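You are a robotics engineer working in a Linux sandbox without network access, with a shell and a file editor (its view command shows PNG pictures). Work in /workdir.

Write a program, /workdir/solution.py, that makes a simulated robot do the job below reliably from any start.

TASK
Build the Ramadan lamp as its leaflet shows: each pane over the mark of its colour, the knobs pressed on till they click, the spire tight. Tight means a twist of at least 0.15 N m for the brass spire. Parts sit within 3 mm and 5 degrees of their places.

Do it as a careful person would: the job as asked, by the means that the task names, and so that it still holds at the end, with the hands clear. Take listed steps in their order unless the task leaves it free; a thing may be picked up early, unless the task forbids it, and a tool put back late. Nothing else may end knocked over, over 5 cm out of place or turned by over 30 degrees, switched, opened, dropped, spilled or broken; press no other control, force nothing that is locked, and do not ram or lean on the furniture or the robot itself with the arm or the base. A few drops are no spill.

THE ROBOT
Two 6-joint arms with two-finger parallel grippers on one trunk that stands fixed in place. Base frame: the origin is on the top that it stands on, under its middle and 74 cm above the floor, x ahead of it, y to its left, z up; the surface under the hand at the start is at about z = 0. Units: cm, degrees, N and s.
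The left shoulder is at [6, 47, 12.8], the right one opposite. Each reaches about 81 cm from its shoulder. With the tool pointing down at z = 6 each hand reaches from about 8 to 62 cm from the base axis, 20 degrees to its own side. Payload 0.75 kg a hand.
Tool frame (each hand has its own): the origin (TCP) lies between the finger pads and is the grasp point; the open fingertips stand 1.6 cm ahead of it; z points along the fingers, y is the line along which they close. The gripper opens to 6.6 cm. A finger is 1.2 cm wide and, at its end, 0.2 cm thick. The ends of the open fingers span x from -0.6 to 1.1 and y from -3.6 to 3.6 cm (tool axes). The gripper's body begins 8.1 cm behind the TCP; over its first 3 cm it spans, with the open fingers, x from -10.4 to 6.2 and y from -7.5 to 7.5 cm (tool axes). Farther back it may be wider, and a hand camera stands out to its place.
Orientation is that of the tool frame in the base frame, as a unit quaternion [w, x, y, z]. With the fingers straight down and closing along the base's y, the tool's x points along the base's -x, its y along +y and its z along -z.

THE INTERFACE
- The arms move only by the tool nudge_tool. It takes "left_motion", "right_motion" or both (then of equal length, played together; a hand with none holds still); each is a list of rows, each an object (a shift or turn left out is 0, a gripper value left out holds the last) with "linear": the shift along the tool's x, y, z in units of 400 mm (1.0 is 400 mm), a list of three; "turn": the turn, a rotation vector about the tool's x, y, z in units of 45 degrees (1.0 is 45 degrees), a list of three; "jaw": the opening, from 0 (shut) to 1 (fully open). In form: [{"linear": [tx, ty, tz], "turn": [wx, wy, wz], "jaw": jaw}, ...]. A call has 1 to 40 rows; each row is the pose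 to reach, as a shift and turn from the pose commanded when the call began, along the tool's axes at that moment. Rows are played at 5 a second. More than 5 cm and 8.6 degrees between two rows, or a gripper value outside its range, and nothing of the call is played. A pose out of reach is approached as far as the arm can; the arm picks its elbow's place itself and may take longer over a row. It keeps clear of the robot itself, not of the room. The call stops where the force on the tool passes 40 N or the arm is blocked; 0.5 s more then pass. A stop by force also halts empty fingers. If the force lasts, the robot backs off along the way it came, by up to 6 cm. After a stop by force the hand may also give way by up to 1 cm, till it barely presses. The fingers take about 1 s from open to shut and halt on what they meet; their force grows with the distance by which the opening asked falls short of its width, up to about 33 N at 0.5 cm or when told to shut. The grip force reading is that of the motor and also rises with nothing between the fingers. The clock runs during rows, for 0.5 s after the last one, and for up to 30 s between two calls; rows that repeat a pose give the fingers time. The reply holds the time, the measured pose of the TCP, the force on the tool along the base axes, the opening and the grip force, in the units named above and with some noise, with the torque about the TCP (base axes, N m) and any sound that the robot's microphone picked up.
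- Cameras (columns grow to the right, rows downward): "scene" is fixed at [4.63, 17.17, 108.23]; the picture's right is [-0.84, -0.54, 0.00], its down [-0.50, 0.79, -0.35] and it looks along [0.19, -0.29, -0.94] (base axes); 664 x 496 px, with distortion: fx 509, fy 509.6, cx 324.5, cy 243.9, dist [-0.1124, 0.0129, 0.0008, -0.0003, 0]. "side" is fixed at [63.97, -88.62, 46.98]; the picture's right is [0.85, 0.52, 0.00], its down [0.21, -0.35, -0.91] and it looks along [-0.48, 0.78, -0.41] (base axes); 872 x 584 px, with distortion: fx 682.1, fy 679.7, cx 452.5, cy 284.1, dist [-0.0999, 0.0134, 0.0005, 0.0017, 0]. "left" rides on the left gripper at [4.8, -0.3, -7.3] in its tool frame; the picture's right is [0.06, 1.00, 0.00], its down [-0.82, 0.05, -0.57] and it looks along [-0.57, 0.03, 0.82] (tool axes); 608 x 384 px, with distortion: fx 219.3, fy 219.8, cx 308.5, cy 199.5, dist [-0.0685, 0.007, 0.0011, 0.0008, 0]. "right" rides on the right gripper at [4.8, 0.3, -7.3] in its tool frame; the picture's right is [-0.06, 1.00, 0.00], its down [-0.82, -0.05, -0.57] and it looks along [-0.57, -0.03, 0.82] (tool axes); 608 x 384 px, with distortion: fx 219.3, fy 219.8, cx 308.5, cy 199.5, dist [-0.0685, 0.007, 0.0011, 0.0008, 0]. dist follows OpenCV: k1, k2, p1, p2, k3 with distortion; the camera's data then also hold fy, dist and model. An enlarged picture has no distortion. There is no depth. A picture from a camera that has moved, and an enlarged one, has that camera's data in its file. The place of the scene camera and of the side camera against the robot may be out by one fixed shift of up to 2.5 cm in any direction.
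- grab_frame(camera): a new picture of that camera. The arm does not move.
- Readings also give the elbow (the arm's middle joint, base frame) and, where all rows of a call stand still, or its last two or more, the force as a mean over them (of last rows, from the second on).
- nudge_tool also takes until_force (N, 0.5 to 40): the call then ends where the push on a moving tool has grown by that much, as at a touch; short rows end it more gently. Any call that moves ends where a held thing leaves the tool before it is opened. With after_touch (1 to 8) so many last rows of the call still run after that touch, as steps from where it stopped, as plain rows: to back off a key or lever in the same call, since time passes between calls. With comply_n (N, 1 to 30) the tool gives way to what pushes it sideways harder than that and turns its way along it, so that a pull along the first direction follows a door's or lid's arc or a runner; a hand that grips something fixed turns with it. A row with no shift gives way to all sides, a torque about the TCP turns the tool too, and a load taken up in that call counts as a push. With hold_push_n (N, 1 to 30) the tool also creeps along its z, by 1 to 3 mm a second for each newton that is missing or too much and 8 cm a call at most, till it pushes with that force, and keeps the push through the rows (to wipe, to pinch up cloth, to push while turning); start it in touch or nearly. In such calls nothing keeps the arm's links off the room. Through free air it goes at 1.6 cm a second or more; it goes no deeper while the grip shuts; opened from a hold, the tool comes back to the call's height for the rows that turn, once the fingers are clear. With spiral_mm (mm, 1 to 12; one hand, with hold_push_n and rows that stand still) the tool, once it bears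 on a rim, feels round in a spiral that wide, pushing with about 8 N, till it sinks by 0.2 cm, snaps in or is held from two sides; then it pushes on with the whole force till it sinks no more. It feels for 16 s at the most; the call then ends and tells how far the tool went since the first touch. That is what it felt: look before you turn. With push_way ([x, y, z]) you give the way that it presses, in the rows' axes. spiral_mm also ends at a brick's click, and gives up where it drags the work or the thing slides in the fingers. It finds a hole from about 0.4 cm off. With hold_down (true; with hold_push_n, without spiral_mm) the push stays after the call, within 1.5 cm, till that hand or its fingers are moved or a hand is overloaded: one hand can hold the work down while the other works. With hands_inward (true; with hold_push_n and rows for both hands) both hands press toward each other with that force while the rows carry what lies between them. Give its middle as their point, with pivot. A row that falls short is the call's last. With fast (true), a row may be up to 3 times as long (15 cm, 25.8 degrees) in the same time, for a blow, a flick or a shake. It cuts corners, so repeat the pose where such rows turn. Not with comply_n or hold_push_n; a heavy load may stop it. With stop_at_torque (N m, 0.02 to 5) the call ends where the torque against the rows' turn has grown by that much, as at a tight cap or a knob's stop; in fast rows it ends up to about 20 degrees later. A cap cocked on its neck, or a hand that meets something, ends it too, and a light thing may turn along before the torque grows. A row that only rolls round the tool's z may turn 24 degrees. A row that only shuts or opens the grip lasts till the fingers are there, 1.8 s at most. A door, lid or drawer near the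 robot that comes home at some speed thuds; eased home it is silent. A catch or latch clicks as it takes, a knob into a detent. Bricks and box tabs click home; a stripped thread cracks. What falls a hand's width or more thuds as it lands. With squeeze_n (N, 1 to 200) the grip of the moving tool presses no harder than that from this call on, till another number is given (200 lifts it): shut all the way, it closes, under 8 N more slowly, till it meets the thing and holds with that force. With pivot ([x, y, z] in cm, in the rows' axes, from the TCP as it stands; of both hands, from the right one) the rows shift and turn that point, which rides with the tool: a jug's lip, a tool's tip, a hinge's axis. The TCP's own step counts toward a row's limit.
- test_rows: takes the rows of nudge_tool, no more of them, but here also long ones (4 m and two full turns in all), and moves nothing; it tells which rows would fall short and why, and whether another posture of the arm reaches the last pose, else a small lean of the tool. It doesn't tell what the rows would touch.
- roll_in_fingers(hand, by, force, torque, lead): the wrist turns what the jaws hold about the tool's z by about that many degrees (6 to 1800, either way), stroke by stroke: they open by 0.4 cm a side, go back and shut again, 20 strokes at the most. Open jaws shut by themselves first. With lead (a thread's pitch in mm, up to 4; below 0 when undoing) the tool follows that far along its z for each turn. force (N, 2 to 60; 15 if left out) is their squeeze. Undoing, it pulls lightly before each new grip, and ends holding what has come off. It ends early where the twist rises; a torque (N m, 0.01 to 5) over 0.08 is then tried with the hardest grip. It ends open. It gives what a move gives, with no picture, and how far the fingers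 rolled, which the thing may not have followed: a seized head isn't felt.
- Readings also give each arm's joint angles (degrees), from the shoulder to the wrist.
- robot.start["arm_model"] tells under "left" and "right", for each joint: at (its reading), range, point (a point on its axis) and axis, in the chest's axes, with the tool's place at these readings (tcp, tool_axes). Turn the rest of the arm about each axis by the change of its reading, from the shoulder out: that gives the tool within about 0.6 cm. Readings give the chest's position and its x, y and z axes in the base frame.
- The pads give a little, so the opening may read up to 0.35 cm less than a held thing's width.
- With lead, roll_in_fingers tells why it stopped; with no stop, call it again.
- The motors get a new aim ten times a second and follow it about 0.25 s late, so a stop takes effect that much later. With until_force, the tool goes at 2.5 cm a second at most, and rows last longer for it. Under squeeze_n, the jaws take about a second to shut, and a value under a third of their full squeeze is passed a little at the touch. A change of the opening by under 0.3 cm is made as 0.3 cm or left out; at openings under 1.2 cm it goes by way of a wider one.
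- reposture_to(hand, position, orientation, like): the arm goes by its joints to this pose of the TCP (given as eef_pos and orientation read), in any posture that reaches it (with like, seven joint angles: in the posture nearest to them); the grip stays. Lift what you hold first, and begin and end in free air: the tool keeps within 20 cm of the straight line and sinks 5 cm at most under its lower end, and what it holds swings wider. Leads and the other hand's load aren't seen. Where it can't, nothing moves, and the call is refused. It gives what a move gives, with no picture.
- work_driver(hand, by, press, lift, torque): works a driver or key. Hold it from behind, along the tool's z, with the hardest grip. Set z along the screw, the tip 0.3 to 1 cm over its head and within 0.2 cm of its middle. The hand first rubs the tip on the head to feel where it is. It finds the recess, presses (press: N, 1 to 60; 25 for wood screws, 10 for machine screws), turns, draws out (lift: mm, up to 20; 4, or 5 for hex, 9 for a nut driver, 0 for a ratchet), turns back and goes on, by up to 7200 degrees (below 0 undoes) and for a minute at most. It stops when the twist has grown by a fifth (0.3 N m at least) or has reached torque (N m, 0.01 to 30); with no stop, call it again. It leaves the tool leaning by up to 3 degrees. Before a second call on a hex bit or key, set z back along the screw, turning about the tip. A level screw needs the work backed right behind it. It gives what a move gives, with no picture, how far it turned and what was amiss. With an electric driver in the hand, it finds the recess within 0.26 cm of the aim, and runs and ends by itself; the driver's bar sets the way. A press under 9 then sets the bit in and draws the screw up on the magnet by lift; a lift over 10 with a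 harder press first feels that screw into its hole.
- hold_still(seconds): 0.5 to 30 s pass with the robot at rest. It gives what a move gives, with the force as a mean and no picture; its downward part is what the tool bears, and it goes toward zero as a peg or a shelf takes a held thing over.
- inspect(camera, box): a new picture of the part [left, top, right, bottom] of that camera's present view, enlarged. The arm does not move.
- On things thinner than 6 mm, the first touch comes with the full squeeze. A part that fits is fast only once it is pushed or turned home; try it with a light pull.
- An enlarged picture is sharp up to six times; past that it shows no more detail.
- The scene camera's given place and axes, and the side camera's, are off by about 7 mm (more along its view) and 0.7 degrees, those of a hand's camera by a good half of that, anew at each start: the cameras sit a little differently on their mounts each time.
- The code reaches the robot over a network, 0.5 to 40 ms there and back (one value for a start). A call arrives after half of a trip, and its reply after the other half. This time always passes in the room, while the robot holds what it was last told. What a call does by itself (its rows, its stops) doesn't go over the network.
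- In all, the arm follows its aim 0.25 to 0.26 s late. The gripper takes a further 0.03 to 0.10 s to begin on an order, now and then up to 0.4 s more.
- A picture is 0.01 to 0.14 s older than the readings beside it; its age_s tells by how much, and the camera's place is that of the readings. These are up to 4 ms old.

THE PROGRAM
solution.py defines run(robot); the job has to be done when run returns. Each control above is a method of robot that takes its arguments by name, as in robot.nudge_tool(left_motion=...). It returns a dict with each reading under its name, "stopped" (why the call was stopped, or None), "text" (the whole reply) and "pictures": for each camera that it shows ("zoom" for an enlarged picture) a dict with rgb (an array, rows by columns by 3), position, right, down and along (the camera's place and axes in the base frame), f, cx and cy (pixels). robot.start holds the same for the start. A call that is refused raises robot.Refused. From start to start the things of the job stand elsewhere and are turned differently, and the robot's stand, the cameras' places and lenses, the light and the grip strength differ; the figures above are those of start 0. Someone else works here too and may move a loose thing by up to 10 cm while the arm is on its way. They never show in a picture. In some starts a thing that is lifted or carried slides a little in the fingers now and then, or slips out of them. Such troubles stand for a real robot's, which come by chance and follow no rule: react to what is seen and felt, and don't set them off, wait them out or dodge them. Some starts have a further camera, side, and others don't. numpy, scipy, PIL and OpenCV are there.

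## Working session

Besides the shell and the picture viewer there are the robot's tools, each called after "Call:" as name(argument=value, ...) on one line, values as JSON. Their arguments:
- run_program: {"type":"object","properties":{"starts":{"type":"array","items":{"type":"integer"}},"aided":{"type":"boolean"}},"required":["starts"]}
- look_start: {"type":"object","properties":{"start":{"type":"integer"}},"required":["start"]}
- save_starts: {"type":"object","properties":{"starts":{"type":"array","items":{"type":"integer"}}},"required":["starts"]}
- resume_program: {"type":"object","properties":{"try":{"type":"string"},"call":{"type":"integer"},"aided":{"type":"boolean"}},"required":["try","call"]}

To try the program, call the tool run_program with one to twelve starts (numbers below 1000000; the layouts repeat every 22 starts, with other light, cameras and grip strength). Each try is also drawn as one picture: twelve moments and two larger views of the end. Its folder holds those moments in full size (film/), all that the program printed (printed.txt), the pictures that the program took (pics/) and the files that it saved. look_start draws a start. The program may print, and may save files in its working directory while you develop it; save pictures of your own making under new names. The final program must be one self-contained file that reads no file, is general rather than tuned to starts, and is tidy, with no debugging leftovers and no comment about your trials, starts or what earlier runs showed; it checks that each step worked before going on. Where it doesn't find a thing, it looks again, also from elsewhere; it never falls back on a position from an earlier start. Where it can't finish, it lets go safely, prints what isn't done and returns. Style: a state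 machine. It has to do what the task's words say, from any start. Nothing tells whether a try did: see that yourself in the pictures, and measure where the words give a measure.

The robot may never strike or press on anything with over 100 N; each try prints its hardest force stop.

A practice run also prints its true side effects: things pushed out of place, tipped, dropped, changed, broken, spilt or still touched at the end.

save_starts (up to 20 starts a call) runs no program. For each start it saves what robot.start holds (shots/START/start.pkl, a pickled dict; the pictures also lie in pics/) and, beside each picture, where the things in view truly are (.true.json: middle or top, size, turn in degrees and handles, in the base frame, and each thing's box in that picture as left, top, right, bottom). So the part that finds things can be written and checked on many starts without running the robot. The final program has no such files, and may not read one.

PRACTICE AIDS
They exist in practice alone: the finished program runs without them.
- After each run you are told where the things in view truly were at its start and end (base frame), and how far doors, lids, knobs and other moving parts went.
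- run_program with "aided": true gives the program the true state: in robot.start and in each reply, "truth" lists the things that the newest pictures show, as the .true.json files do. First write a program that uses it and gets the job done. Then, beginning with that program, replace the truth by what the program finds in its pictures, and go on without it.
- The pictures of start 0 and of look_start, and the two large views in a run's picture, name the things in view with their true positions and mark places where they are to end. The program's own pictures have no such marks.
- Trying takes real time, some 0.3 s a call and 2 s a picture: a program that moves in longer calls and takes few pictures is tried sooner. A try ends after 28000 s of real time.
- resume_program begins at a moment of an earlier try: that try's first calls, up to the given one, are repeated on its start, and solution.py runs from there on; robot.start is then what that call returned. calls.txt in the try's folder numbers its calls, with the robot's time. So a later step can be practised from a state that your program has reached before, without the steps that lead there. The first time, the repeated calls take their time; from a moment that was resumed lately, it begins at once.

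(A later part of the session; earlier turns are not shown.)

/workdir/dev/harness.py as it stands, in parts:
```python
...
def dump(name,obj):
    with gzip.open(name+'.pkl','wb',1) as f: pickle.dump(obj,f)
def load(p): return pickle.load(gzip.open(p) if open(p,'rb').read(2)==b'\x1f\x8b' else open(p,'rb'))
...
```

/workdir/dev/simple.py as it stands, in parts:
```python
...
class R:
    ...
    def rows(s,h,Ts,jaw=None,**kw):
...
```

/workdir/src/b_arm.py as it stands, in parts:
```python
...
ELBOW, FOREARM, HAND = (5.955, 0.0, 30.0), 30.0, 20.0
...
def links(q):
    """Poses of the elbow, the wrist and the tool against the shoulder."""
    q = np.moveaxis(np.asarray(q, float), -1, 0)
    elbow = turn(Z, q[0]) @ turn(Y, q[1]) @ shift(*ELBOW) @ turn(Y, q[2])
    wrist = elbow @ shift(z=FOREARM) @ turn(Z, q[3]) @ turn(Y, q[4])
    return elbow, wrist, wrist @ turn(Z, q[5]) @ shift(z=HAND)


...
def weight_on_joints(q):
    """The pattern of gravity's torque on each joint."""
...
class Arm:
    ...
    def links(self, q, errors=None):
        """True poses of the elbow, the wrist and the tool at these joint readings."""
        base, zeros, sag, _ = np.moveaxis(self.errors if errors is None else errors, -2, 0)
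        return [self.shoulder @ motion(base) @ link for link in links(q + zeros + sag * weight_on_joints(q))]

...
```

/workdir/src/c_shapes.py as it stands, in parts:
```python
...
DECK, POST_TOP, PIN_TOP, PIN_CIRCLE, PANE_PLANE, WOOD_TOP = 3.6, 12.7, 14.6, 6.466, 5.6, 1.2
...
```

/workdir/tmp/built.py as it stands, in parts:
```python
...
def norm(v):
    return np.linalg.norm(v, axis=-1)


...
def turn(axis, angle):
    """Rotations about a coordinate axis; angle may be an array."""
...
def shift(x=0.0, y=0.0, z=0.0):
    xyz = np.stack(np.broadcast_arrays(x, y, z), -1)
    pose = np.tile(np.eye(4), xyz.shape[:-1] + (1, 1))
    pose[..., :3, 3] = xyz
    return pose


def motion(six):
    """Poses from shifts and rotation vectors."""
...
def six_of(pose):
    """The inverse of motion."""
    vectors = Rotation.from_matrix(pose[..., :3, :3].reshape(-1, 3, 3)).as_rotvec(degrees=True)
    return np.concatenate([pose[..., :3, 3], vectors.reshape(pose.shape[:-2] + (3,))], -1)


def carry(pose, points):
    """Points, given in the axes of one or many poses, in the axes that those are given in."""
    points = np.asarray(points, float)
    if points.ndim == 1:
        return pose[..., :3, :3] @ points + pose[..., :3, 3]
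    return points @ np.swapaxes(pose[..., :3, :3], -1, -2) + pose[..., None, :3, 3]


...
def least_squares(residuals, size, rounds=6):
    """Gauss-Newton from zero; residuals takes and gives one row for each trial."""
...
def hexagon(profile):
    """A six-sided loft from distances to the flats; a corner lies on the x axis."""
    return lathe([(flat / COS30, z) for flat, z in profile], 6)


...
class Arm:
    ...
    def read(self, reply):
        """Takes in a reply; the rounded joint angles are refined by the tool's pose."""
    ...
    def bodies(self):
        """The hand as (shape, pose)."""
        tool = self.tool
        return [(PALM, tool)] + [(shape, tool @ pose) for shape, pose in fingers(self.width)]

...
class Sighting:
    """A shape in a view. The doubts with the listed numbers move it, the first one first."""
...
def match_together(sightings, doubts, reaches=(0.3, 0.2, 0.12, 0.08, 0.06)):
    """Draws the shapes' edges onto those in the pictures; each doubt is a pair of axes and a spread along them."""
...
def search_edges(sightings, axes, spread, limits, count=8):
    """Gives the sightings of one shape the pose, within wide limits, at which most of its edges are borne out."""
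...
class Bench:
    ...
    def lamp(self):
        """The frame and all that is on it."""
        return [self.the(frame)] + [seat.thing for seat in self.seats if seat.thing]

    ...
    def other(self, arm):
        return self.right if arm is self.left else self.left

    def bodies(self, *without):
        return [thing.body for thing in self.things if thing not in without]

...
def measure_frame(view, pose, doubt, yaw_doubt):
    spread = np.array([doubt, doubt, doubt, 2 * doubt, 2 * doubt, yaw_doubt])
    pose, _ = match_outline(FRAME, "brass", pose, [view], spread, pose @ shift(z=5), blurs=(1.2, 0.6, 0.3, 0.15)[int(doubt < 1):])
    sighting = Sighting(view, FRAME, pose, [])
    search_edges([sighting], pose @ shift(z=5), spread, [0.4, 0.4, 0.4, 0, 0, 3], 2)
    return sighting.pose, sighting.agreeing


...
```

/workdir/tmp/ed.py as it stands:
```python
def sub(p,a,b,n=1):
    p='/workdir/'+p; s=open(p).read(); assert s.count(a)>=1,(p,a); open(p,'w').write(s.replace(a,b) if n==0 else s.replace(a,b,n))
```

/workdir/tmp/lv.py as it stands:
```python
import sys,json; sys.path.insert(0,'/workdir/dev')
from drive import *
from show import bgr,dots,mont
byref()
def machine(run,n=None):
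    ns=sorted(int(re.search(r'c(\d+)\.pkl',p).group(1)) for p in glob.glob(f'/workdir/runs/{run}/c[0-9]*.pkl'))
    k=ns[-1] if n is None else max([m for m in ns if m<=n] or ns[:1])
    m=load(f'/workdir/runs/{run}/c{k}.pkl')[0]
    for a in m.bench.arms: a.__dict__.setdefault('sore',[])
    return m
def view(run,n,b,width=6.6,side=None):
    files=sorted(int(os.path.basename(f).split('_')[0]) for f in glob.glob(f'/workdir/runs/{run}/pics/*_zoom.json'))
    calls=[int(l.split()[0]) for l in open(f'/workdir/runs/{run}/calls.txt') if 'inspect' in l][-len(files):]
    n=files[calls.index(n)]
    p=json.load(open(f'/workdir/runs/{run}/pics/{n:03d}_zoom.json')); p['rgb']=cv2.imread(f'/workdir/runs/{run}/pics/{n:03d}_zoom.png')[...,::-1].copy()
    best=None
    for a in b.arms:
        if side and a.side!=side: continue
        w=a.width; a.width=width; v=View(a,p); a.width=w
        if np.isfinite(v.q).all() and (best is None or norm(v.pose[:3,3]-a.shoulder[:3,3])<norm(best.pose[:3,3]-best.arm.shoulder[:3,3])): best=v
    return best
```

```bash
cd /workdir/tmp; cat > ca1.py <<'EOF'
from lv import *
run=sys.argv[1]
m=machine(run,0); b=m.bench; F=b.the(frame).pose
S=[]
for l in open(f'/workdir/runs/{run}/log.txt'):
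    k=re.match(r'(\d+) \d+s cal (\w+) (\S+)',l)
    if k:
        v=view(run,int(k.group(1)),b,side=k.group(2))
        p,share=measure_frame(v,F,0.5,1.5)
        if share>.65: S.append((v.arm.side,v.q,inv(v.pose)@p,share))
dump('cal_'+run,(b,F,S))
EOF
for r in 040_start7 040_start4 040_start1 040_start10; do python ca1.py $r & done; wait
cat > ca2.py <<'EOF'
from lv import *
import b_arm
marks = hexagon([(7, 0), (5.6, PIN_TOP)]).reshape(-1, 3)
def fit(run,doubts,extra):
    b,F,S=load('cal_%s.pkl'%run); arms=b.arms
    E=np.array(extra,float)  # link scale: elbow x,z, forearm, hand ; focal ; sag mix x3
    def model(arm,q,e,x):
        base,zeros,sag,mount=np.moveaxis(e,-2,0)
        w=weight_on_joints(q)[None]*np.ones((len(e),1))
        fore=np.sin(np.radians(q[1]+q[2])); el,wr,to=links(q); pitch=np.cross(to[:3,2],-UP)@el[:3,1]
        qq=q+zeros+sag*w; qq[:,1]+=x[:,5]*fore+x[:,6]*pitch; qq[:,2]+=x[:,7]*pitch
        T=turn(Z,qq[:,0])@turn(Y,qq[:,1])@shift(ELBOW[0]+x[:,0],0,ELBOW[2]+x[:,1])@turn(Y,qq[:,2])@shift(z=FOREARM+x[:,2])@turn(Z,qq[:,3])@turn(Y,qq[:,4])@turn(Z,qq[:,5])@shift(z=HAND+x[:,3])
        return arm.shoulder@motion(base)@T@arm.mount@motion(mount)
    def misfits(x):
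        pose=F@motion(np.c_[x[:,:2],np.zeros((len(x),3)),x[:,2]]); rows=[]
        for side,q,seen,_ in S:
            i=int(side=='right'); p=x[:,3+32*i:35+32*i]; ex=p[:,24:]*E
            cam=model(arms[i],q,p[:,:24].reshape(-1,4,6)*doubts,ex)
            e,w=carry(inv(cam)@pose,marks),carry(seen,marks)
            rows.append((e[...,:2]/e[...,2:]*(1+ex[:,4,None,None])-w[:,:2]/w[:,2:])*w[:,2:])
        return np.stack(rows,1).reshape(len(x),len(S),-1)
    x=least_squares(lambda x:np.c_[misfits(x).reshape(len(x),-1)/0.03,x[:,3:]],67,5)
    r=np.sqrt(np.mean(misfits(x[None])[0]**2,1))
    return x,r
D=np.array([[0.2]*3+[0.3]*3,[2.0]*6,[1.5]*6,[0.4]*3+[0.6]*3])
if __name__=='__main__':
  for run in sys.argv[1:]:
    print(run)
    for name,d,e in (('base',D,[0]*8),('wide',D*3,[0]*8),('links',D,[.3]*4+[0]*4),('focal',D,[0]*4+[.02,0,0,0]),('sag',D,[0]*5+[1]*3)):
        x,r=fit(run,d,e); print(' %-6s'%name,(100*r).round().astype(int),'%.3f'%r.mean())
        if name=='base' or run=='040_start7':
            p=x[3:35]; print('    L',(p[:24].reshape(4,6)*d).ravel(),p[24:]*e)
EOF
python ca2.py 040_start7 040_start4 040_start1 040_start10
```

```text
040_start7
 base   [1 1 0 1 2 1 0 0 1 2 3 4 2 6 7 2 5 4] 0.023
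    L [ 0.01  0.15  0.01 -0.51 -0.27  0.02  0.88  0.4   1.69 -1.81  1.98  1.57 -0.   -0.23 -1.69  0.66  0.75  0.12  0.17 -0.28  0.81 -0.15 -0.31 -0.08] [-0.  0. -0.  0.  0.  0.  0. -0.]
 wide   [1 1 0 1 2 1 0 0 1 2 3 4 2 6 7 2 5 4] 0.023
    L [ 0.01  0.16  0.02 -0.54 -0.29  0.01  0.88  0.43  1.69 -1.81  1.97  1.58 -0.   -0.23 -1.69  0.69  0.77  0.11  0.17 -0.29  0.82 -0.15 -0.3  -0.09] [ 0. -0. -0.  0.  0. -0.  0. -0.]
 links  [1 1 0 1 1 1 0 0 1 2 3 4 3 6 7 2 5 3] 0.023
    L [ 0.01  0.17  0.01 -0.55 -0.29  0.02  0.89  0.4   1.55 -1.81  1.99  1.58  0.   -0.15 -1.59  0.69  0.76  0.13  0.17 -0.12  0.57 -0.16 -0.31 -0.08] [-0.05  0.    0.04  0.3   0.    0.   -0.    0.  ]
 focal  [1 1 0 1 2 1 0 0 1 2 3 4 3 6 7 2 5 4] 0.023
    L [ 0.01  0.15  0.01 -0.51 -0.27  0.02  0.88  0.39  1.68 -1.81  1.97  1.57  0.   -0.22 -1.68  0.67  0.75  0.11  0.17 -0.27  0.78 -0.12 -0.31 -0.08] [ 0.  0. -0. -0.  0. -0.  0. -0.]
 sag    [1 1 0 1 1 0 1 1 1 3 3 4 3 5 5 3 3 2] 0.021
    L [ 0.01  0.1  -0.22 -0.45 -0.19  0.02  0.91  2.2  -2.6  -1.81  2.09  1.58  0.   -0.41  2.75  0.5   0.65  0.23  0.19 -0.21  0.65 -0.17 -0.33 -0.1 ] [ 0.   -0.    0.   -0.   -0.   -1.87 -0.02 -2.1 ]
040_start4
 base   [1 2 2 2 2 2 2 1 2 0 1 1 1 1 1 1 1 1] 0.013
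    L [-0.    0.07 -0.03 -0.13 -0.21  0.01  0.52  0.19  0.1  -0.82  0.36 -2.12 -0.    0.01 -0.07  0.04  0.01  0.   -0.03 -0.09 -0.09 -0.44  0.37  0.03] [-0.  0.  0.  0.  0. -0. -0. -0.]
 wide   [1 2 2 2 2 2 2 1 2 0 1 1 1 1 1 1 1 1] 0.013
 links  [1 2 2 2 2 2 2 1 1 0 1 1 1 1 1 1 1 1] 0.012
 focal  [1 2 2 2 2 2 2 1 2 0 1 1 1 1 1 1 1 1] 0.013
 sag    [1 2 2 2 2 1 1 2 1 1 0 1 1 1 1 1 1 1] 0.011
040_start1
 base   [2 2 1 2 1 1 2 1 2 1 1 2 2 1 2 3 2 1] 0.016
    L [-0.01  0.02 -0.01  0.28 -0.39 -0.02 -0.78  0.29 -0.44  2.29  0.96 -3.01  0.    0.03  0.42 -0.08 -0.17  0.06  0.28 -0.34 -0.01  0.03  0.15 -0.29] [-0. -0. -0. -0. -0.  0. -0. -0.]
 wide   [2 2 1 2 1 1 2 1 2 1 1 2 2 1 2 3 2 1] 0.016
 links  [2 2 1 2 1 1 2 1 2 1 1 2 1 1 2 2 2 1] 0.014
 focal  [2 2 1 2 1 1 2 1 2 1 1 2 2 1 2 2 2 1] 0.016
 sag    [2 2 1 2 1 1 2 1 2 1 1 2 2 1 2 2 1 1] 0.015
040_start10
 base   [1 1 1 1 1 1 1 1 1 2 2 3 2 2 1 2 3 2] 0.015
    L [-0.01 -0.22 -0.03  0.3   0.27 -0.03 -1.12 -0.24 -0.35  3.22  0.63  0.53  0.    0.04  0.12 -0.08 -0.12  0.17 -0.25  0.3  -0.18  0.13  0.28  0.31] [-0. -0.  0.  0.  0. -0. -0. -0.]
 wide   [1 1 1 1 1 1 1 1 1 2 2 3 2 2 1 2 3 2] 0.015
 links  [1 1 1 1 1 1 1 1 1 2 2 3 2 2 1 2 3 2] 0.015
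 focal  [1 1 1 1 1 1 1 1 1 2 2 3 2 2 1 2 3 2] 0.015
 sag    [1 0 1 1 1 1 1 1 1 1 2 2 2 2 1 2 3 2] 0.014
```

```bash
cd /workdir/tmp; cat > ca3.py <<'EOF'
from lv import *
run=sys.argv[1]
L=open(f'/workdir/runs/{run}/log.txt').read().split('\n')
files=sorted(int(os.path.basename(f).split('_')[0]) for f in glob.glob(f'/workdir/runs/{run}/pics/*_zoom.json'))
C=[l for l in open(f'/workdir/runs/{run}/calls.txt') if 'inspect' in l]
side={int(l.split()[0]):('left' if 'left' in l else 'right') for l in C}
print(len(files),len(C),C[5][:150])
lastpull=max([int(l.split()[0]) for l in L if ' lamp [' in l] or [0])
S=[]; seenq=[]
for l in L:
    k=re.match(r'(\d+) \d+s sight (candle|red pane|green pane|collar|knob)',l)
    if not k or int(k.group(1))<lastpull: continue
    n=int(k.group(1))
    if len(re.findall(r'\d/\d',l))<6: continue
    m=machine(run,n); b=m.bench; lamp=b.the(frame)
    v=view(run,n,b,side=side[n])
    if any(norm(v.q-q)<3 for q in seenq): continue
    seenq.append(v.q)
    s=Sighting(v,FRAME,lamp.pose,b.bodies(lamp))
    search_edges([s],lamp.pose@shift(z=7),np.array([.4,.4,.4,1,1,1]),[.6,.6,.5,0,0,1],3)
    match_together([s],[(lamp.pose@shift(z=7),np.array([.4,.4,.4,1,1,1]))])
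    if s.agreeing>.65 and s.points>300: S.append((v.arm.side,v.q,inv(v.pose)@s.pose,s.agreeing)); F=lamp.pose
    print(n,v.arm.side,'%.2f/%d'%(s.agreeing,s.points),six_of(inv(lamp.pose@shift(z=7))@s.pose@shift(z=7)),v.q.round())
dump('obs_'+run,(F,S))
EOF
python ca3.py 040_start7 > o1.txt & python ca3.py 039_start7 > o2.txt; wait; cat o1.txt; tail -22 o2.txt
```

```text
342 342 19 31.3 s inspect

191 right 0.77/1444 [ 0.01 -0.08  0.03  0.31 -0.12 -0.18] [ 40.  44.  77.  75.  94. 138.]
259 right 0.83/661 [ 0.08  0.    0.06  0.33 -0.03 -0.19] [ 89.  -8. 120. -90.  34.  60.]
325 right 0.88/1418 [ 0.04 -0.05  0.03 -0.03  0.15  0.05] [ 92.   7.  86. -37.  65.  90.]
363 right 0.82/1171 [ 0.05 -0.01 -0.04  0.26  0.1   0.01] [38. 26. 94. 83. 90. -8.]
463 right 0.81/1318 [ 0.02  0.01 -0.03  0.29  0.13  0.03] [ 26.  30.  89.  78. 100.  -7.]
560 right 0.80/1283 [-0.    0.01  0.07 -0.18 -0.1  -0.36] [116. -13. 132. -90.  62.  43.]
660 right 0.82/1062 [-0.    0.01 -0.05  0.33  0.07 -0.26] [27. 36. 81. 83. 98. 24.]
762 right 0.88/825 [ 0.04  0.04 -0.07  0.32  0.06 -0.24] [39. 36. 77. 83. 90.  1.]
409 409 19 32.8 s inspect
Traceback (most recent call last):
  File "/workdir/tmp/ca3.py", line 24, in <module>
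    dump('obs_'+run,(F,S))
                     ^
NameError: name 'F' is not defined
Traceback (most recent call last):
  File "/workdir/tmp/ca3.py", line 17, in <module>
    if any(norm(v.q-q)<3 for q in seenq): continue
       ~~~^^^^^^^^^^^^^^^^^^^^^^^^^^^^^^
  File "/workdir/tmp/ca3.py", line 17, in <genexpr>
    if any(norm(v.q-q)<3 for q in seenq): continue
                ^^^
AttributeError: 'NoneType' object has no attribute 'q'
```

```bash
cd /workdir/tmp; python - <<'EOF'
from ed import sub
sub('tmp/ca3.py',"v=view(run,n,b,side=side[n])","v=view(run,n,b,side=b.other(m.move.arm).side)\n    if v is None: continue")
sub('tmp/ca3.py',"print(len(files),len(C),C[5][:150])\n","")
EOF
python ca3.py 040_start7 > o1.txt & python ca3.py 039_start7 > o2.txt; wait; cat o1.txt; tail -22 o2.txt
```

```text
191 right 0.77/1444 [ 0.01 -0.08  0.03  0.31 -0.12 -0.18] [ 40.  44.  77.  75.  94. 138.]
259 right 0.83/661 [ 0.08  0.    0.06  0.33 -0.03 -0.19] [ 89.  -8. 120. -90.  34.  60.]
325 right 0.88/1418 [ 0.04 -0.05  0.03 -0.03  0.15  0.05] [ 92.   7.  86. -37.  65.  90.]
363 right 0.82/1171 [ 0.05 -0.01 -0.04  0.26  0.1   0.01] [38. 26. 94. 83. 90. -8.]
463 right 0.81/1318 [ 0.02  0.01 -0.03  0.29  0.13  0.03] [ 26.  30.  89.  78. 100.  -7.]
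560 right 0.80/1283 [-0.    0.01  0.07 -0.18 -0.1  -0.36] [116. -13. 132. -90.  62.  43.]
660 right 0.82/1062 [-0.    0.01 -0.05  0.33  0.07 -0.26] [27. 36. 81. 83. 98. 24.]
762 right 0.88/825 [ 0.04  0.04 -0.07  0.32  0.06 -0.24] [39. 36. 77. 83. 90.  1.]
860 left 0.80/1079 [-0.16 -0.12 -0.08  0.39  0.16  0.02] [-27.  50.  65. -72. 120. -60.]
930 left 0.84/585 [-0.35  0.12 -0.48  0.66  0.35 -0.08] [-15.   5. 138. -88.  83.  23.]
1048 left 0.89/171 [ 0.01 -0.05 -0.   -0.09 -0.27 -0.25] [-44.  51.  42. -69. 114.  41.]
1185 left 0.89/507 [ 0.18 -0.01 -0.19  0.26 -0.24  0.02] [ -39.  -12.  150. -128.   45.   57.]
1310 left 0.77/90 [-0.11 -0.03 -0.05 -0.23  0.31 -0.21] [-98.   8. 112.  82.  65. -80.]
1411 left 0.85/608 [ 0.42  0.3  -0.46  0.95 -0.39 -0.19] [-119.   19.  128.   95.   89.   34.]
1480 left 0.86/622 [-0.14 -0.67 -0.31  0.23 -0.24 -0.16] [-26. -18. 145. -85.  66.  66.]Traceback (most recent call last):
  File "/workdir/tmp/ca3.py", line 24, in <module>
    dump('obs_'+run,(F,S))
                     ^
NameError: name 'F' is not defined
```

```bash
cd /workdir/tmp; cat > ca4.py <<'EOF'
from lv import *
marks = hexagon([(7, 0), (5.6, PIN_TOP)]).reshape(-1, 3)
D=np.array([[0.2]*3+[0.3]*3,[2.0]*6,[0.4]*3+[0.6]*3])
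def feats(q,names):
    w=weight_on_joints(q); r=np.radians(q); mid=np.radians([0,0,100,0,70,0])
    el,wr,to=links(q); fore=np.sin(r[1]+r[2]); pitch=np.cross(to[:3,2],-UP)@el[:3,1]
    f=dict(sag=w,gain=r-mid,sin=np.sin(r),cos=np.cos(r),sign=np.tanh(w*8),fore=np.array([0,fore,0,0,0,0]),pitch=np.array([0,pitch,pitch,0,0,0]),sin2=np.sin(2*r),cos2=np.cos(2*r))
    return np.array([f[n]*s for n,s in names.items()])
def fit(b,sets,names,use):
    arms=b.arms; k=len(names); P=18+6*k
    items=[(i,s,feats(s[1],names)) for i,(F,S) in enumerate(sets) for s in S]
    def misfits(x,items):
        rows=[]
        for i,(side,q,seen,_),f in items:
            pose=sets[i][0]@motion(np.c_[x[:,3*i:3*i+2],np.zeros((len(x),3)),x[:,3*i+2]])
            a=int(side=='right'); p=x[:,6+P*a:6+P*(a+1)]; e=p[:,:18].reshape(-1,3,6)*D
            qq=q+e[:,1]+(p[:,18:].reshape(-1,k,6)*f).sum(1)
            cam=arms[a].shoulder@motion(e[:,0])@links(qq)[2]@arms[a].mount@motion(e[:,2])
            e,w=carry(inv(cam)@pose,marks),carry(seen,marks)
            rows.append((e[...,:2]/e[...,2:]-w[:,:2]/w[:,2:])*w[:,2:])
        return np.stack(rows,1).reshape(len(x),len(items),-1)
    tr=[it for it in items if it[0] in use]
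    x=least_squares(lambda x:np.c_[misfits(x,tr).reshape(len(x),-1)/0.03,x[:,6:],x[:,3:6]*(10 if 1 not in use else .1)],6+2*P,5)
    r=np.sqrt(np.mean(misfits(x[None],items)[0]**2,1))
    return x[6:].reshape(2,-1),r,[it[1][0][0]+str(it[0]) for it in items]
if __name__=='__main__':
  for run in sys.argv[1:]:
    b,F,S=load('cal_%s.pkl'%run); sets=[(F,S),load('obs_%s.pkl'%run)]
    for names in ({'sag':1.5},{'gain':1.5},{'sag':1.5,'gain':1.},{'sag':1.5,'sign':.5},{'sag':1.5,'sin':1,'cos':1},{'sag':1.5,'fore':1,'pitch':1},{'sag':1.5,'sin2':.5,'cos2':.5}):
        for use in ((0,),(0,1)):
            x,r,tag=fit(b,sets,names,use); tag=np.array(tag)
            print('%-16s'%'+'.join(names),use[-1],' '.join('%s %.3f'%(t,np.sqrt(np.mean(r[tag==t]**2))) for t in ('l0','l1','r0','r1') if (tag==t).any()), x[0,18:].reshape(-1,6).ravel()*np.repeat(list(names.values()),6) if use[-1] else '')
EOF
python ca4.py 040_start7
```

```text
sag              0 l0 0.042 l1 0.432 r0 0.008 r1 0.489 
sag              1 l0 0.072 l1 0.057 r0 0.015 r1 0.024 [-0.    0.35 -0.2   0.17  0.16  0.06]
gain             0 l0 0.057 l1 0.557 r0 0.008 r1 0.435 
gain             1 l0 0.076 l1 0.036 r0 0.015 r1 0.024 [ 0.14  0.45  0.1  -0.    0.16  0.03]
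sag+gain         0 l0 0.038 l1 0.560 r0 0.007 r1 0.446 
sag+gain         1 l0 0.066 l1 0.046 r0 0.014 r1 0.023 [-0.   -0.89  0.16  0.5   0.4   0.03  0.11  1.14 -0.01  0.01  0.2   0.01]
sag+sign         0 l0 0.027 l1 0.545 r0 0.008 r1 0.515 
sag+sign         1 l0 0.039 l1 0.034 r0 0.016 r1 0.023 [ 0.    0.07  0.06  0.53  0.33  0.09 -0.    1.05 -0.   -0.22 -0.08 -0.02]
sag+sin+cos      0 l0 0.033 l1 0.478 r0 0.005 r1 0.502 
sag+sin+cos      1 l0 0.042 l1 0.024 r0 0.011 r1 0.021 [ 0.    0.24 -0.52  0.5  -0.05  0.08  0.71 -0.04  0.01  0.69  0.81  0.08 -0.28  0.25 -0.22  0.04  0.04 -0.02]
sag+fore+pitch   0 l0 0.036 l1 1.189 r0 0.007 r1 0.486 
sag+fore+pitch   1 l0 0.072 l1 0.049 r0 0.013 r1 0.023 [ 0.    0.46  0.42  0.33  0.16  0.06 -0.   -0.86  0.   -0.   -0.   -0.    0.    0.01 -0.19 -0.   -0.   -0.  ]
sag+sin2+cos2    0 l0 0.027 l1 0.731 r0 0.004 r1 0.526 
sag+sin2+cos2    1 l0 0.041 l1 0.028 r0 0.011 r1 0.021 [ 0.    1.26 -0.34 -0.01  0.11  0.09  0.13 -0.65 -0.09  0.04 -0.   -0.05  0.12  0.14  0.02  0.03 -0.08 -0.02]
```

```bash
cd /workdir/tmp; cat > ca5.py <<'EOF'
from ca4 import *
run=sys.argv[1]
b,F,S=load('cal_%s.pkl'%run); sets=[(F,S),load('obs_%s.pkl'%run)]
x,r,tag=fit(b,sets,{'sag':1.5},(0,1)); x2,r2,tag=fit(b,sets,{'sag':1.5,'sign':.5},(0,1))
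for s,a,c,t in zip(S+sets[1][1],r,r2,tag):
    if t[0]=='l': print(t,s[1].round(),weight_on_joints(s[1]),'%.3f %.3f'%(a,c))
EOF
python ca5.py 040_start7
```

```text
l0 [-55. -10.  88.  -1.  85.   9.] [ 0.    0.66  1.09  0.02  0.29 -0.02] 0.049 0.013
l0 [-83.  43.  32.  33. 121. -68.] [ 0.    1.33  0.84 -0.45 -0.2  -0.38] 0.054 0.023
l0 [ -24.   30.   44.  -41.  114. -128.] [ 0.    1.19  0.88  0.57 -0.03 -0.41] 0.047 0.045
l0 [  -4.  -26.  132.  -59.   72. -103.] [ 0.    0.35  1.03  0.79 -0.1  -0.28] 0.056 0.045
l0 [ -44.  -56.  148.  -26.   33. -145.] [0.   0.06 1.33 0.24 0.73 0.06] 0.162 0.077
l0 [ -89.  -38.  131.   37.   55. -153.] [ 0.    0.26  1.21 -0.49  0.41  0.72] 0.052 0.039
l0 [-107.  -33.  138.   59.   66.  119.] [ 0.    0.26  1.08 -0.76 -0.02  0.41] 0.059 0.016
l0 [-87.  17.  75.  37.  92. 130.] [ 0.    1.06  0.97 -0.61 -0.08  0.45] 0.050 0.030
l0 [-29.  30.  56. -33. 105. 147.] [ 0.    1.21  0.92  0.53 -0.13 -0.39] 0.031 0.021
l1 [-27.  50.  65. -72. 120. -60.] [ 0.    1.3   0.68  0.75 -0.5   0.  ] 0.043 0.024
l1 [-15.   5. 138. -88.  83.  23.] [ 0.    0.64  0.62  0.6  -0.79  0.86] 0.079 0.024
l1 [ -39.  -12.  150. -128.   45.   57.] [ 0.    0.54  1.    0.37 -0.82  0.97] 0.064 0.045
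l1 [-119.   19.  128.   95.   89.   34.] [ 0.    0.84  0.57 -0.54 -0.84  0.03] 0.050 0.030
l1 [-26. -18. 145. -85.  66.  66.] [ 0.    0.42  0.91  0.73 -0.52  0.81] 0.040 0.041
```

```bash
cd /workdir/tmp; python - <<'EOF'
from ed import sub
sub('tmp/ca3.py',"(candle|red pane|green pane|collar|knob)","(candle|red pane|green pane|collar|knob)")
sub('tmp/ca4.py',"""    x=least_squares(lambda x:np.c_[misfits(x,tr).reshape(len(x),-1)/0.03,x[:,6:],x[:,3:6]*(10 if 1 not in use else .1)],6+2*P,5)
""","""    x=least_squares(lambda x:np.c_[misfits(x,tr).reshape(len(x),-1)/0.03,x[:,6:],x[:,3:6]*.01],6+2*P,4)
    if 1 not in use:
        def full(y): z=np.tile(x,(len(y),1)); z[:,3:6]=y; return z
        x[3:6]=least_squares(lambda y:misfits(full(y),[it for it in items if it[0]==1]).reshape(len(y),-1),3,3)
""")
EOF
(for r in 3 5 9 11; do python ca1.py 040_start$r; done; for r in 1 3; do python ca3.py 040_start$r >/dev/null; done) & (for r in 4 5 9 10 11; do python ca3.py 040_start$r > /dev/null; done); wait; ls cal_* obs_*
```

```text
cal_040_start1.pkl
cal_040_start10.pkl
cal_040_start3.pkl
cal_040_start4.pkl
cal_040_start5.pkl
cal_040_start7.pkl
cal_040_start9.pkl
obs_040_start1.pkl
obs_040_start10.pkl
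obs_040_start11.pkl
obs_040_start3.pkl
obs_040_start4.pkl
obs_040_start5.pkl
obs_040_start7.pkl
obs_040_start9.pklTraceback (most recent call last):
  File "/workdir/tmp/ca1.py", line 3, in <module>
    m=machine(run,0); b=m.bench; F=b.the(frame).pose
                                   ~~~~~^^^^^^^
  File "/workdir/src/f_bench.py", line 69, in the
    return next(thing for thing in self.things if thing.kind is kind)
StopIteration
```

```bash
cd /workdir/tmp; cat > ca6.py <<'EOF'
from ca4 import *
import ca4
old=ca4.feats
def feats(q,names):
    w=weight_on_joints(q); out=[]
    for n,s in names.items():
        if n.startswith('sign'): out.append(np.tanh(w*float(n[4:]))*np.array(s))
        else: out.append(old(q,{n:1})[0]*np.array(s))
    return np.array(out)
ca4.feats=feats
runs=['040_start%d'%k for k in (1,3,4,5,7,9,10)]
data=[(lambda b,F,S:(b,[(F,S),load('obs_%s.pkl'%r)]))(*load('cal_%s.pkl'%r)) for r in runs]
models=[{'sag':1.5},{'sag':.5},{'sag':.25},{'sag':.5,'sign8':.3},{'sag':.5,'sign4':.3},{'sag':.5,'sign20':.3},{'sag':.5,'sign8':[0,.5,0,0,0,0]},{'sag':.5,'gain':.3},{'sag':.5,'sin':.3,'cos':.3},{'sag':.3,'sin2':.15,'cos2':.15},{'sag':.3,'sin':.3,'cos':.3,'sin2':.15,'cos2':.15},{'sag':.3,'sign8':.2,'sin':.3,'cos':.3}]
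for names in models[int(sys.argv[1])::2]:
    out=[];tr=[]
    for b,sets in data:
        x,r,tag=fit(b,sets,names,(0,)); tag=np.array(tag)
        out+=[np.sqrt(np.mean(r[tag==t]**2)) if (tag==t).any() else 0 for t in ('l1','r1')]; tr.append(np.sqrt(np.mean(r[np.char.endswith(tag,'0')]**2)))
    print('%.3f train %.3f'%(np.sqrt(np.mean(np.square(out))),np.mean(tr)),(100*np.array(out)).round().astype(int),names,flush=True)
EOF
python ca6.py 0 > o1.txt & python ca6.py 1 > o2.txt; wait; cat o1.txt o2.txt
```

```text
0.081 train 0.018 [10  4  5  3  3  5  3  5 24  6  3  4  6  3] {'sag': 1.5}
0.075 train 0.018 [ 9  4  4  3  3  4  3  5 22  6  3  4  6  3] {'sag': 0.25}
0.077 train 0.015 [ 8  9  7  5  4  5  4  5 17  7  5  5 11  3] {'sag': 0.5, 'sign4': 0.3}
0.062 train 0.017 [10  4  4  3  4  4  3  5 15  6  3  4  7  3] {'sag': 0.5, 'sign8': [0, 0.5, 0, 0, 0, 0]}
0.083 train 0.013 [ 7  6 10  4  6  8  6  9 18  6  6  6 11  4] {'sag': 0.5, 'sin': 0.3, 'cos': 0.3}
0.144 train 0.010 [10  8 13  5  7  8  6 11 39 12  7  9 21  7] {'sag': 0.3, 'sin': 0.3, 'cos': 0.3, 'sin2': 0.15, 'cos2': 0.15}
0.079 train 0.018 [10  4  4  3  3  4  3  5 24  6  3  4  6  3] {'sag': 0.5}
0.069 train 0.015 [ 9  8  8  4  3  6  5  5 12  7  5  5 10  3] {'sag': 0.5, 'sign8': 0.3}
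0.066 train 0.015 [ 9  5  2  3  3  6  5  5 14  6  5  5 10  3] {'sag': 0.5, 'sign20': 0.3}
0.094 train 0.016 [11  9  5  5  3  7  4  5 25  9  4  8 10  5] {'sag': 0.5, 'gain': 0.3}
0.090 train 0.013 [10  7  7  4  6  8  4 10 21  6  7  9 10  4] {'sag': 0.3, 'sin2': 0.15, 'cos2': 0.15}
0.084 train 0.011 [10  9  9  4  3  6  7  9 15 11  7  6 10  4] {'sag': 0.3, 'sign8': 0.2, 'sin': 0.3, 'cos': 0.3}
```

```bash
cd /workdir/tmp; cat > ca7.py <<'EOF'
exec(open('ca6.py').read().split('models=')[0])
for lo in (0.2,0.3)[int(sys.argv[1])::2]:
  for names in ({'sag':.5},{'sag':.25},{'sag':.25,'sign8':[0,.5,0,0,0,0]},{'sag':.25,'sign20':[0,.5,0,.1,.1,.1]}):
    out=[];tr=[];n=0
    for b,sets in data:
        S=[s for s in sets[0][1] if weight_on_joints(s[1])[1]>lo]; n+=len(sets[0][1])-len(S)
        x,r,tag=fit(b,[(sets[0][0],S),sets[1]],names,(0,)); tag=np.array(tag)
        out+=[np.sqrt(np.mean(r[tag==t]**2)) if (tag==t).any() else 0 for t in ('l1','r1')]; tr.append(np.sqrt(np.mean(r[np.char.endswith(tag,'0')]**2)))
    print(lo,n,'%.3f train %.3f'%(np.sqrt(np.mean(np.square(out))),np.mean(tr)),(100*np.array(out)).round().astype(int),names,flush=True)
if sys.argv[1]=='0':
  for b,sets in data:
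    x,r,tag=fit(b,sets,{'sag':1,'sign20':.5},(0,1)); print('%.3f'%r.mean(),(x[:,18:]*np.repeat([1,.5],6)).ravel())
EOF
python ca7.py 0 > o1.txt & python ca7.py 1 > o2.txt; wait; cat o1.txt o2.txt
```

```text
0.2 13 0.056 train 0.013 [10  4  5  4  5 10  4  5  5  6  3  4  6  3] {'sag': 0.5}
0.2 13 0.054 train 0.013 [ 9  4  4  3  5 10  4  5  5  6  3  4  6  3] {'sag': 0.25}
0.2 13 0.054 train 0.013 [ 9  4  4  3  5 10  3  5  5  6  3  4  6  3] {'sag': 0.25, 'sign8': [0, 0.5, 0, 0, 0, 0]}
0.2 13 0.054 train 0.012 [7 5 4 3 4 8 4 5 7 6 4 5 8 3] {'sag': 0.25, 'sign20': [0, 0.5, 0, 0.1, 0.1, 0.1]}
0.019 [-0.    0.02 -0.   -0.16 -0.05  0.16 -0.    0.02  0.01  0.08  0.01 -0.06  0.    0.01 -0.05 -0.1  -0.07 -0.02 -0.   -0.01  0.05 -0.   -0.   -0.01]
0.016 [-0.   -0.    0.05  0.09 -0.01  0.1  -0.   -0.07 -0.02 -0.08 -0.03 -0.05  0.    0.09  0.04 -0.02 -0.01 -0.11 -0.   -0.02 -0.01  0.02  0.01  0.07]
0.014 [ 0.    0.01 -0.09 -0.07 -0.02  0.02 -0.    0.02  0.01  0.02 -0.    0.02 -0.    0.01 -0.05  0.05  0.07 -0.13 -0.   -0.14 -0.    0.03  0.03  0.07]
0.018 [-0.   -0.08 -0.06 -0.15 -0.2   0.09  0.    0.02  0.02  0.04  0.02 -0.01 -0.    0.15  0.27 -0.03 -0.01 -0.12 -0.   -0.04 -0.01 -0.01 -0.    0.04]
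0.025 [-0.    0.1   0.04  0.51  0.29  0.08  0.    3.    0.   -0.21 -0.06 -0.02 -0.    0.12  0.1   0.01  0.01  0.   -0.   -0.01  0.01 -0.01 -0.01 -0.03]
0.018 [-0.    0.1   0.03 -0.13 -0.08  0.19  0.   -0.01 -0.03  0.05  0.   -0.11 -0.   -0.07 -0.13 -0.11 -0.11  0.13 -0.   -0.01 -0.01  0.02  0.01 -0.05]
0.018 [ 0.    0.    0.22 -0.01 -0.24  0.09 -0.    0.09 -0.02 -0.02  0.03  0.01 -0.    0.07  0.03 -0.03 -0.03 -0.02 -0.   -0.01 -0.01  0.01  0.01  0.03]
0.3 21 0.068 train 0.012 [10  4 10  6  4 10  3  5 10  6  3  4  8  3] {'sag': 0.5}
0.3 21 0.060 train 0.012 [ 9  4  6  4  4 10  3  5  7  6  3  4  9  3] {'sag': 0.25}
0.3 21 0.060 train 0.012 [ 9  4  6  4  4 10  3  5  7  6  3  4  9  3] {'sag': 0.25, 'sign8': [0, 0.5, 0, 0, 0, 0]}
0.3 21 0.055 train 0.011 [7 5 4 3 4 8 3 5 7 6 4 5 8 3] {'sag': 0.25, 'sign20': [0, 0.5, 0, 0.1, 0.1, 0.1]}
```

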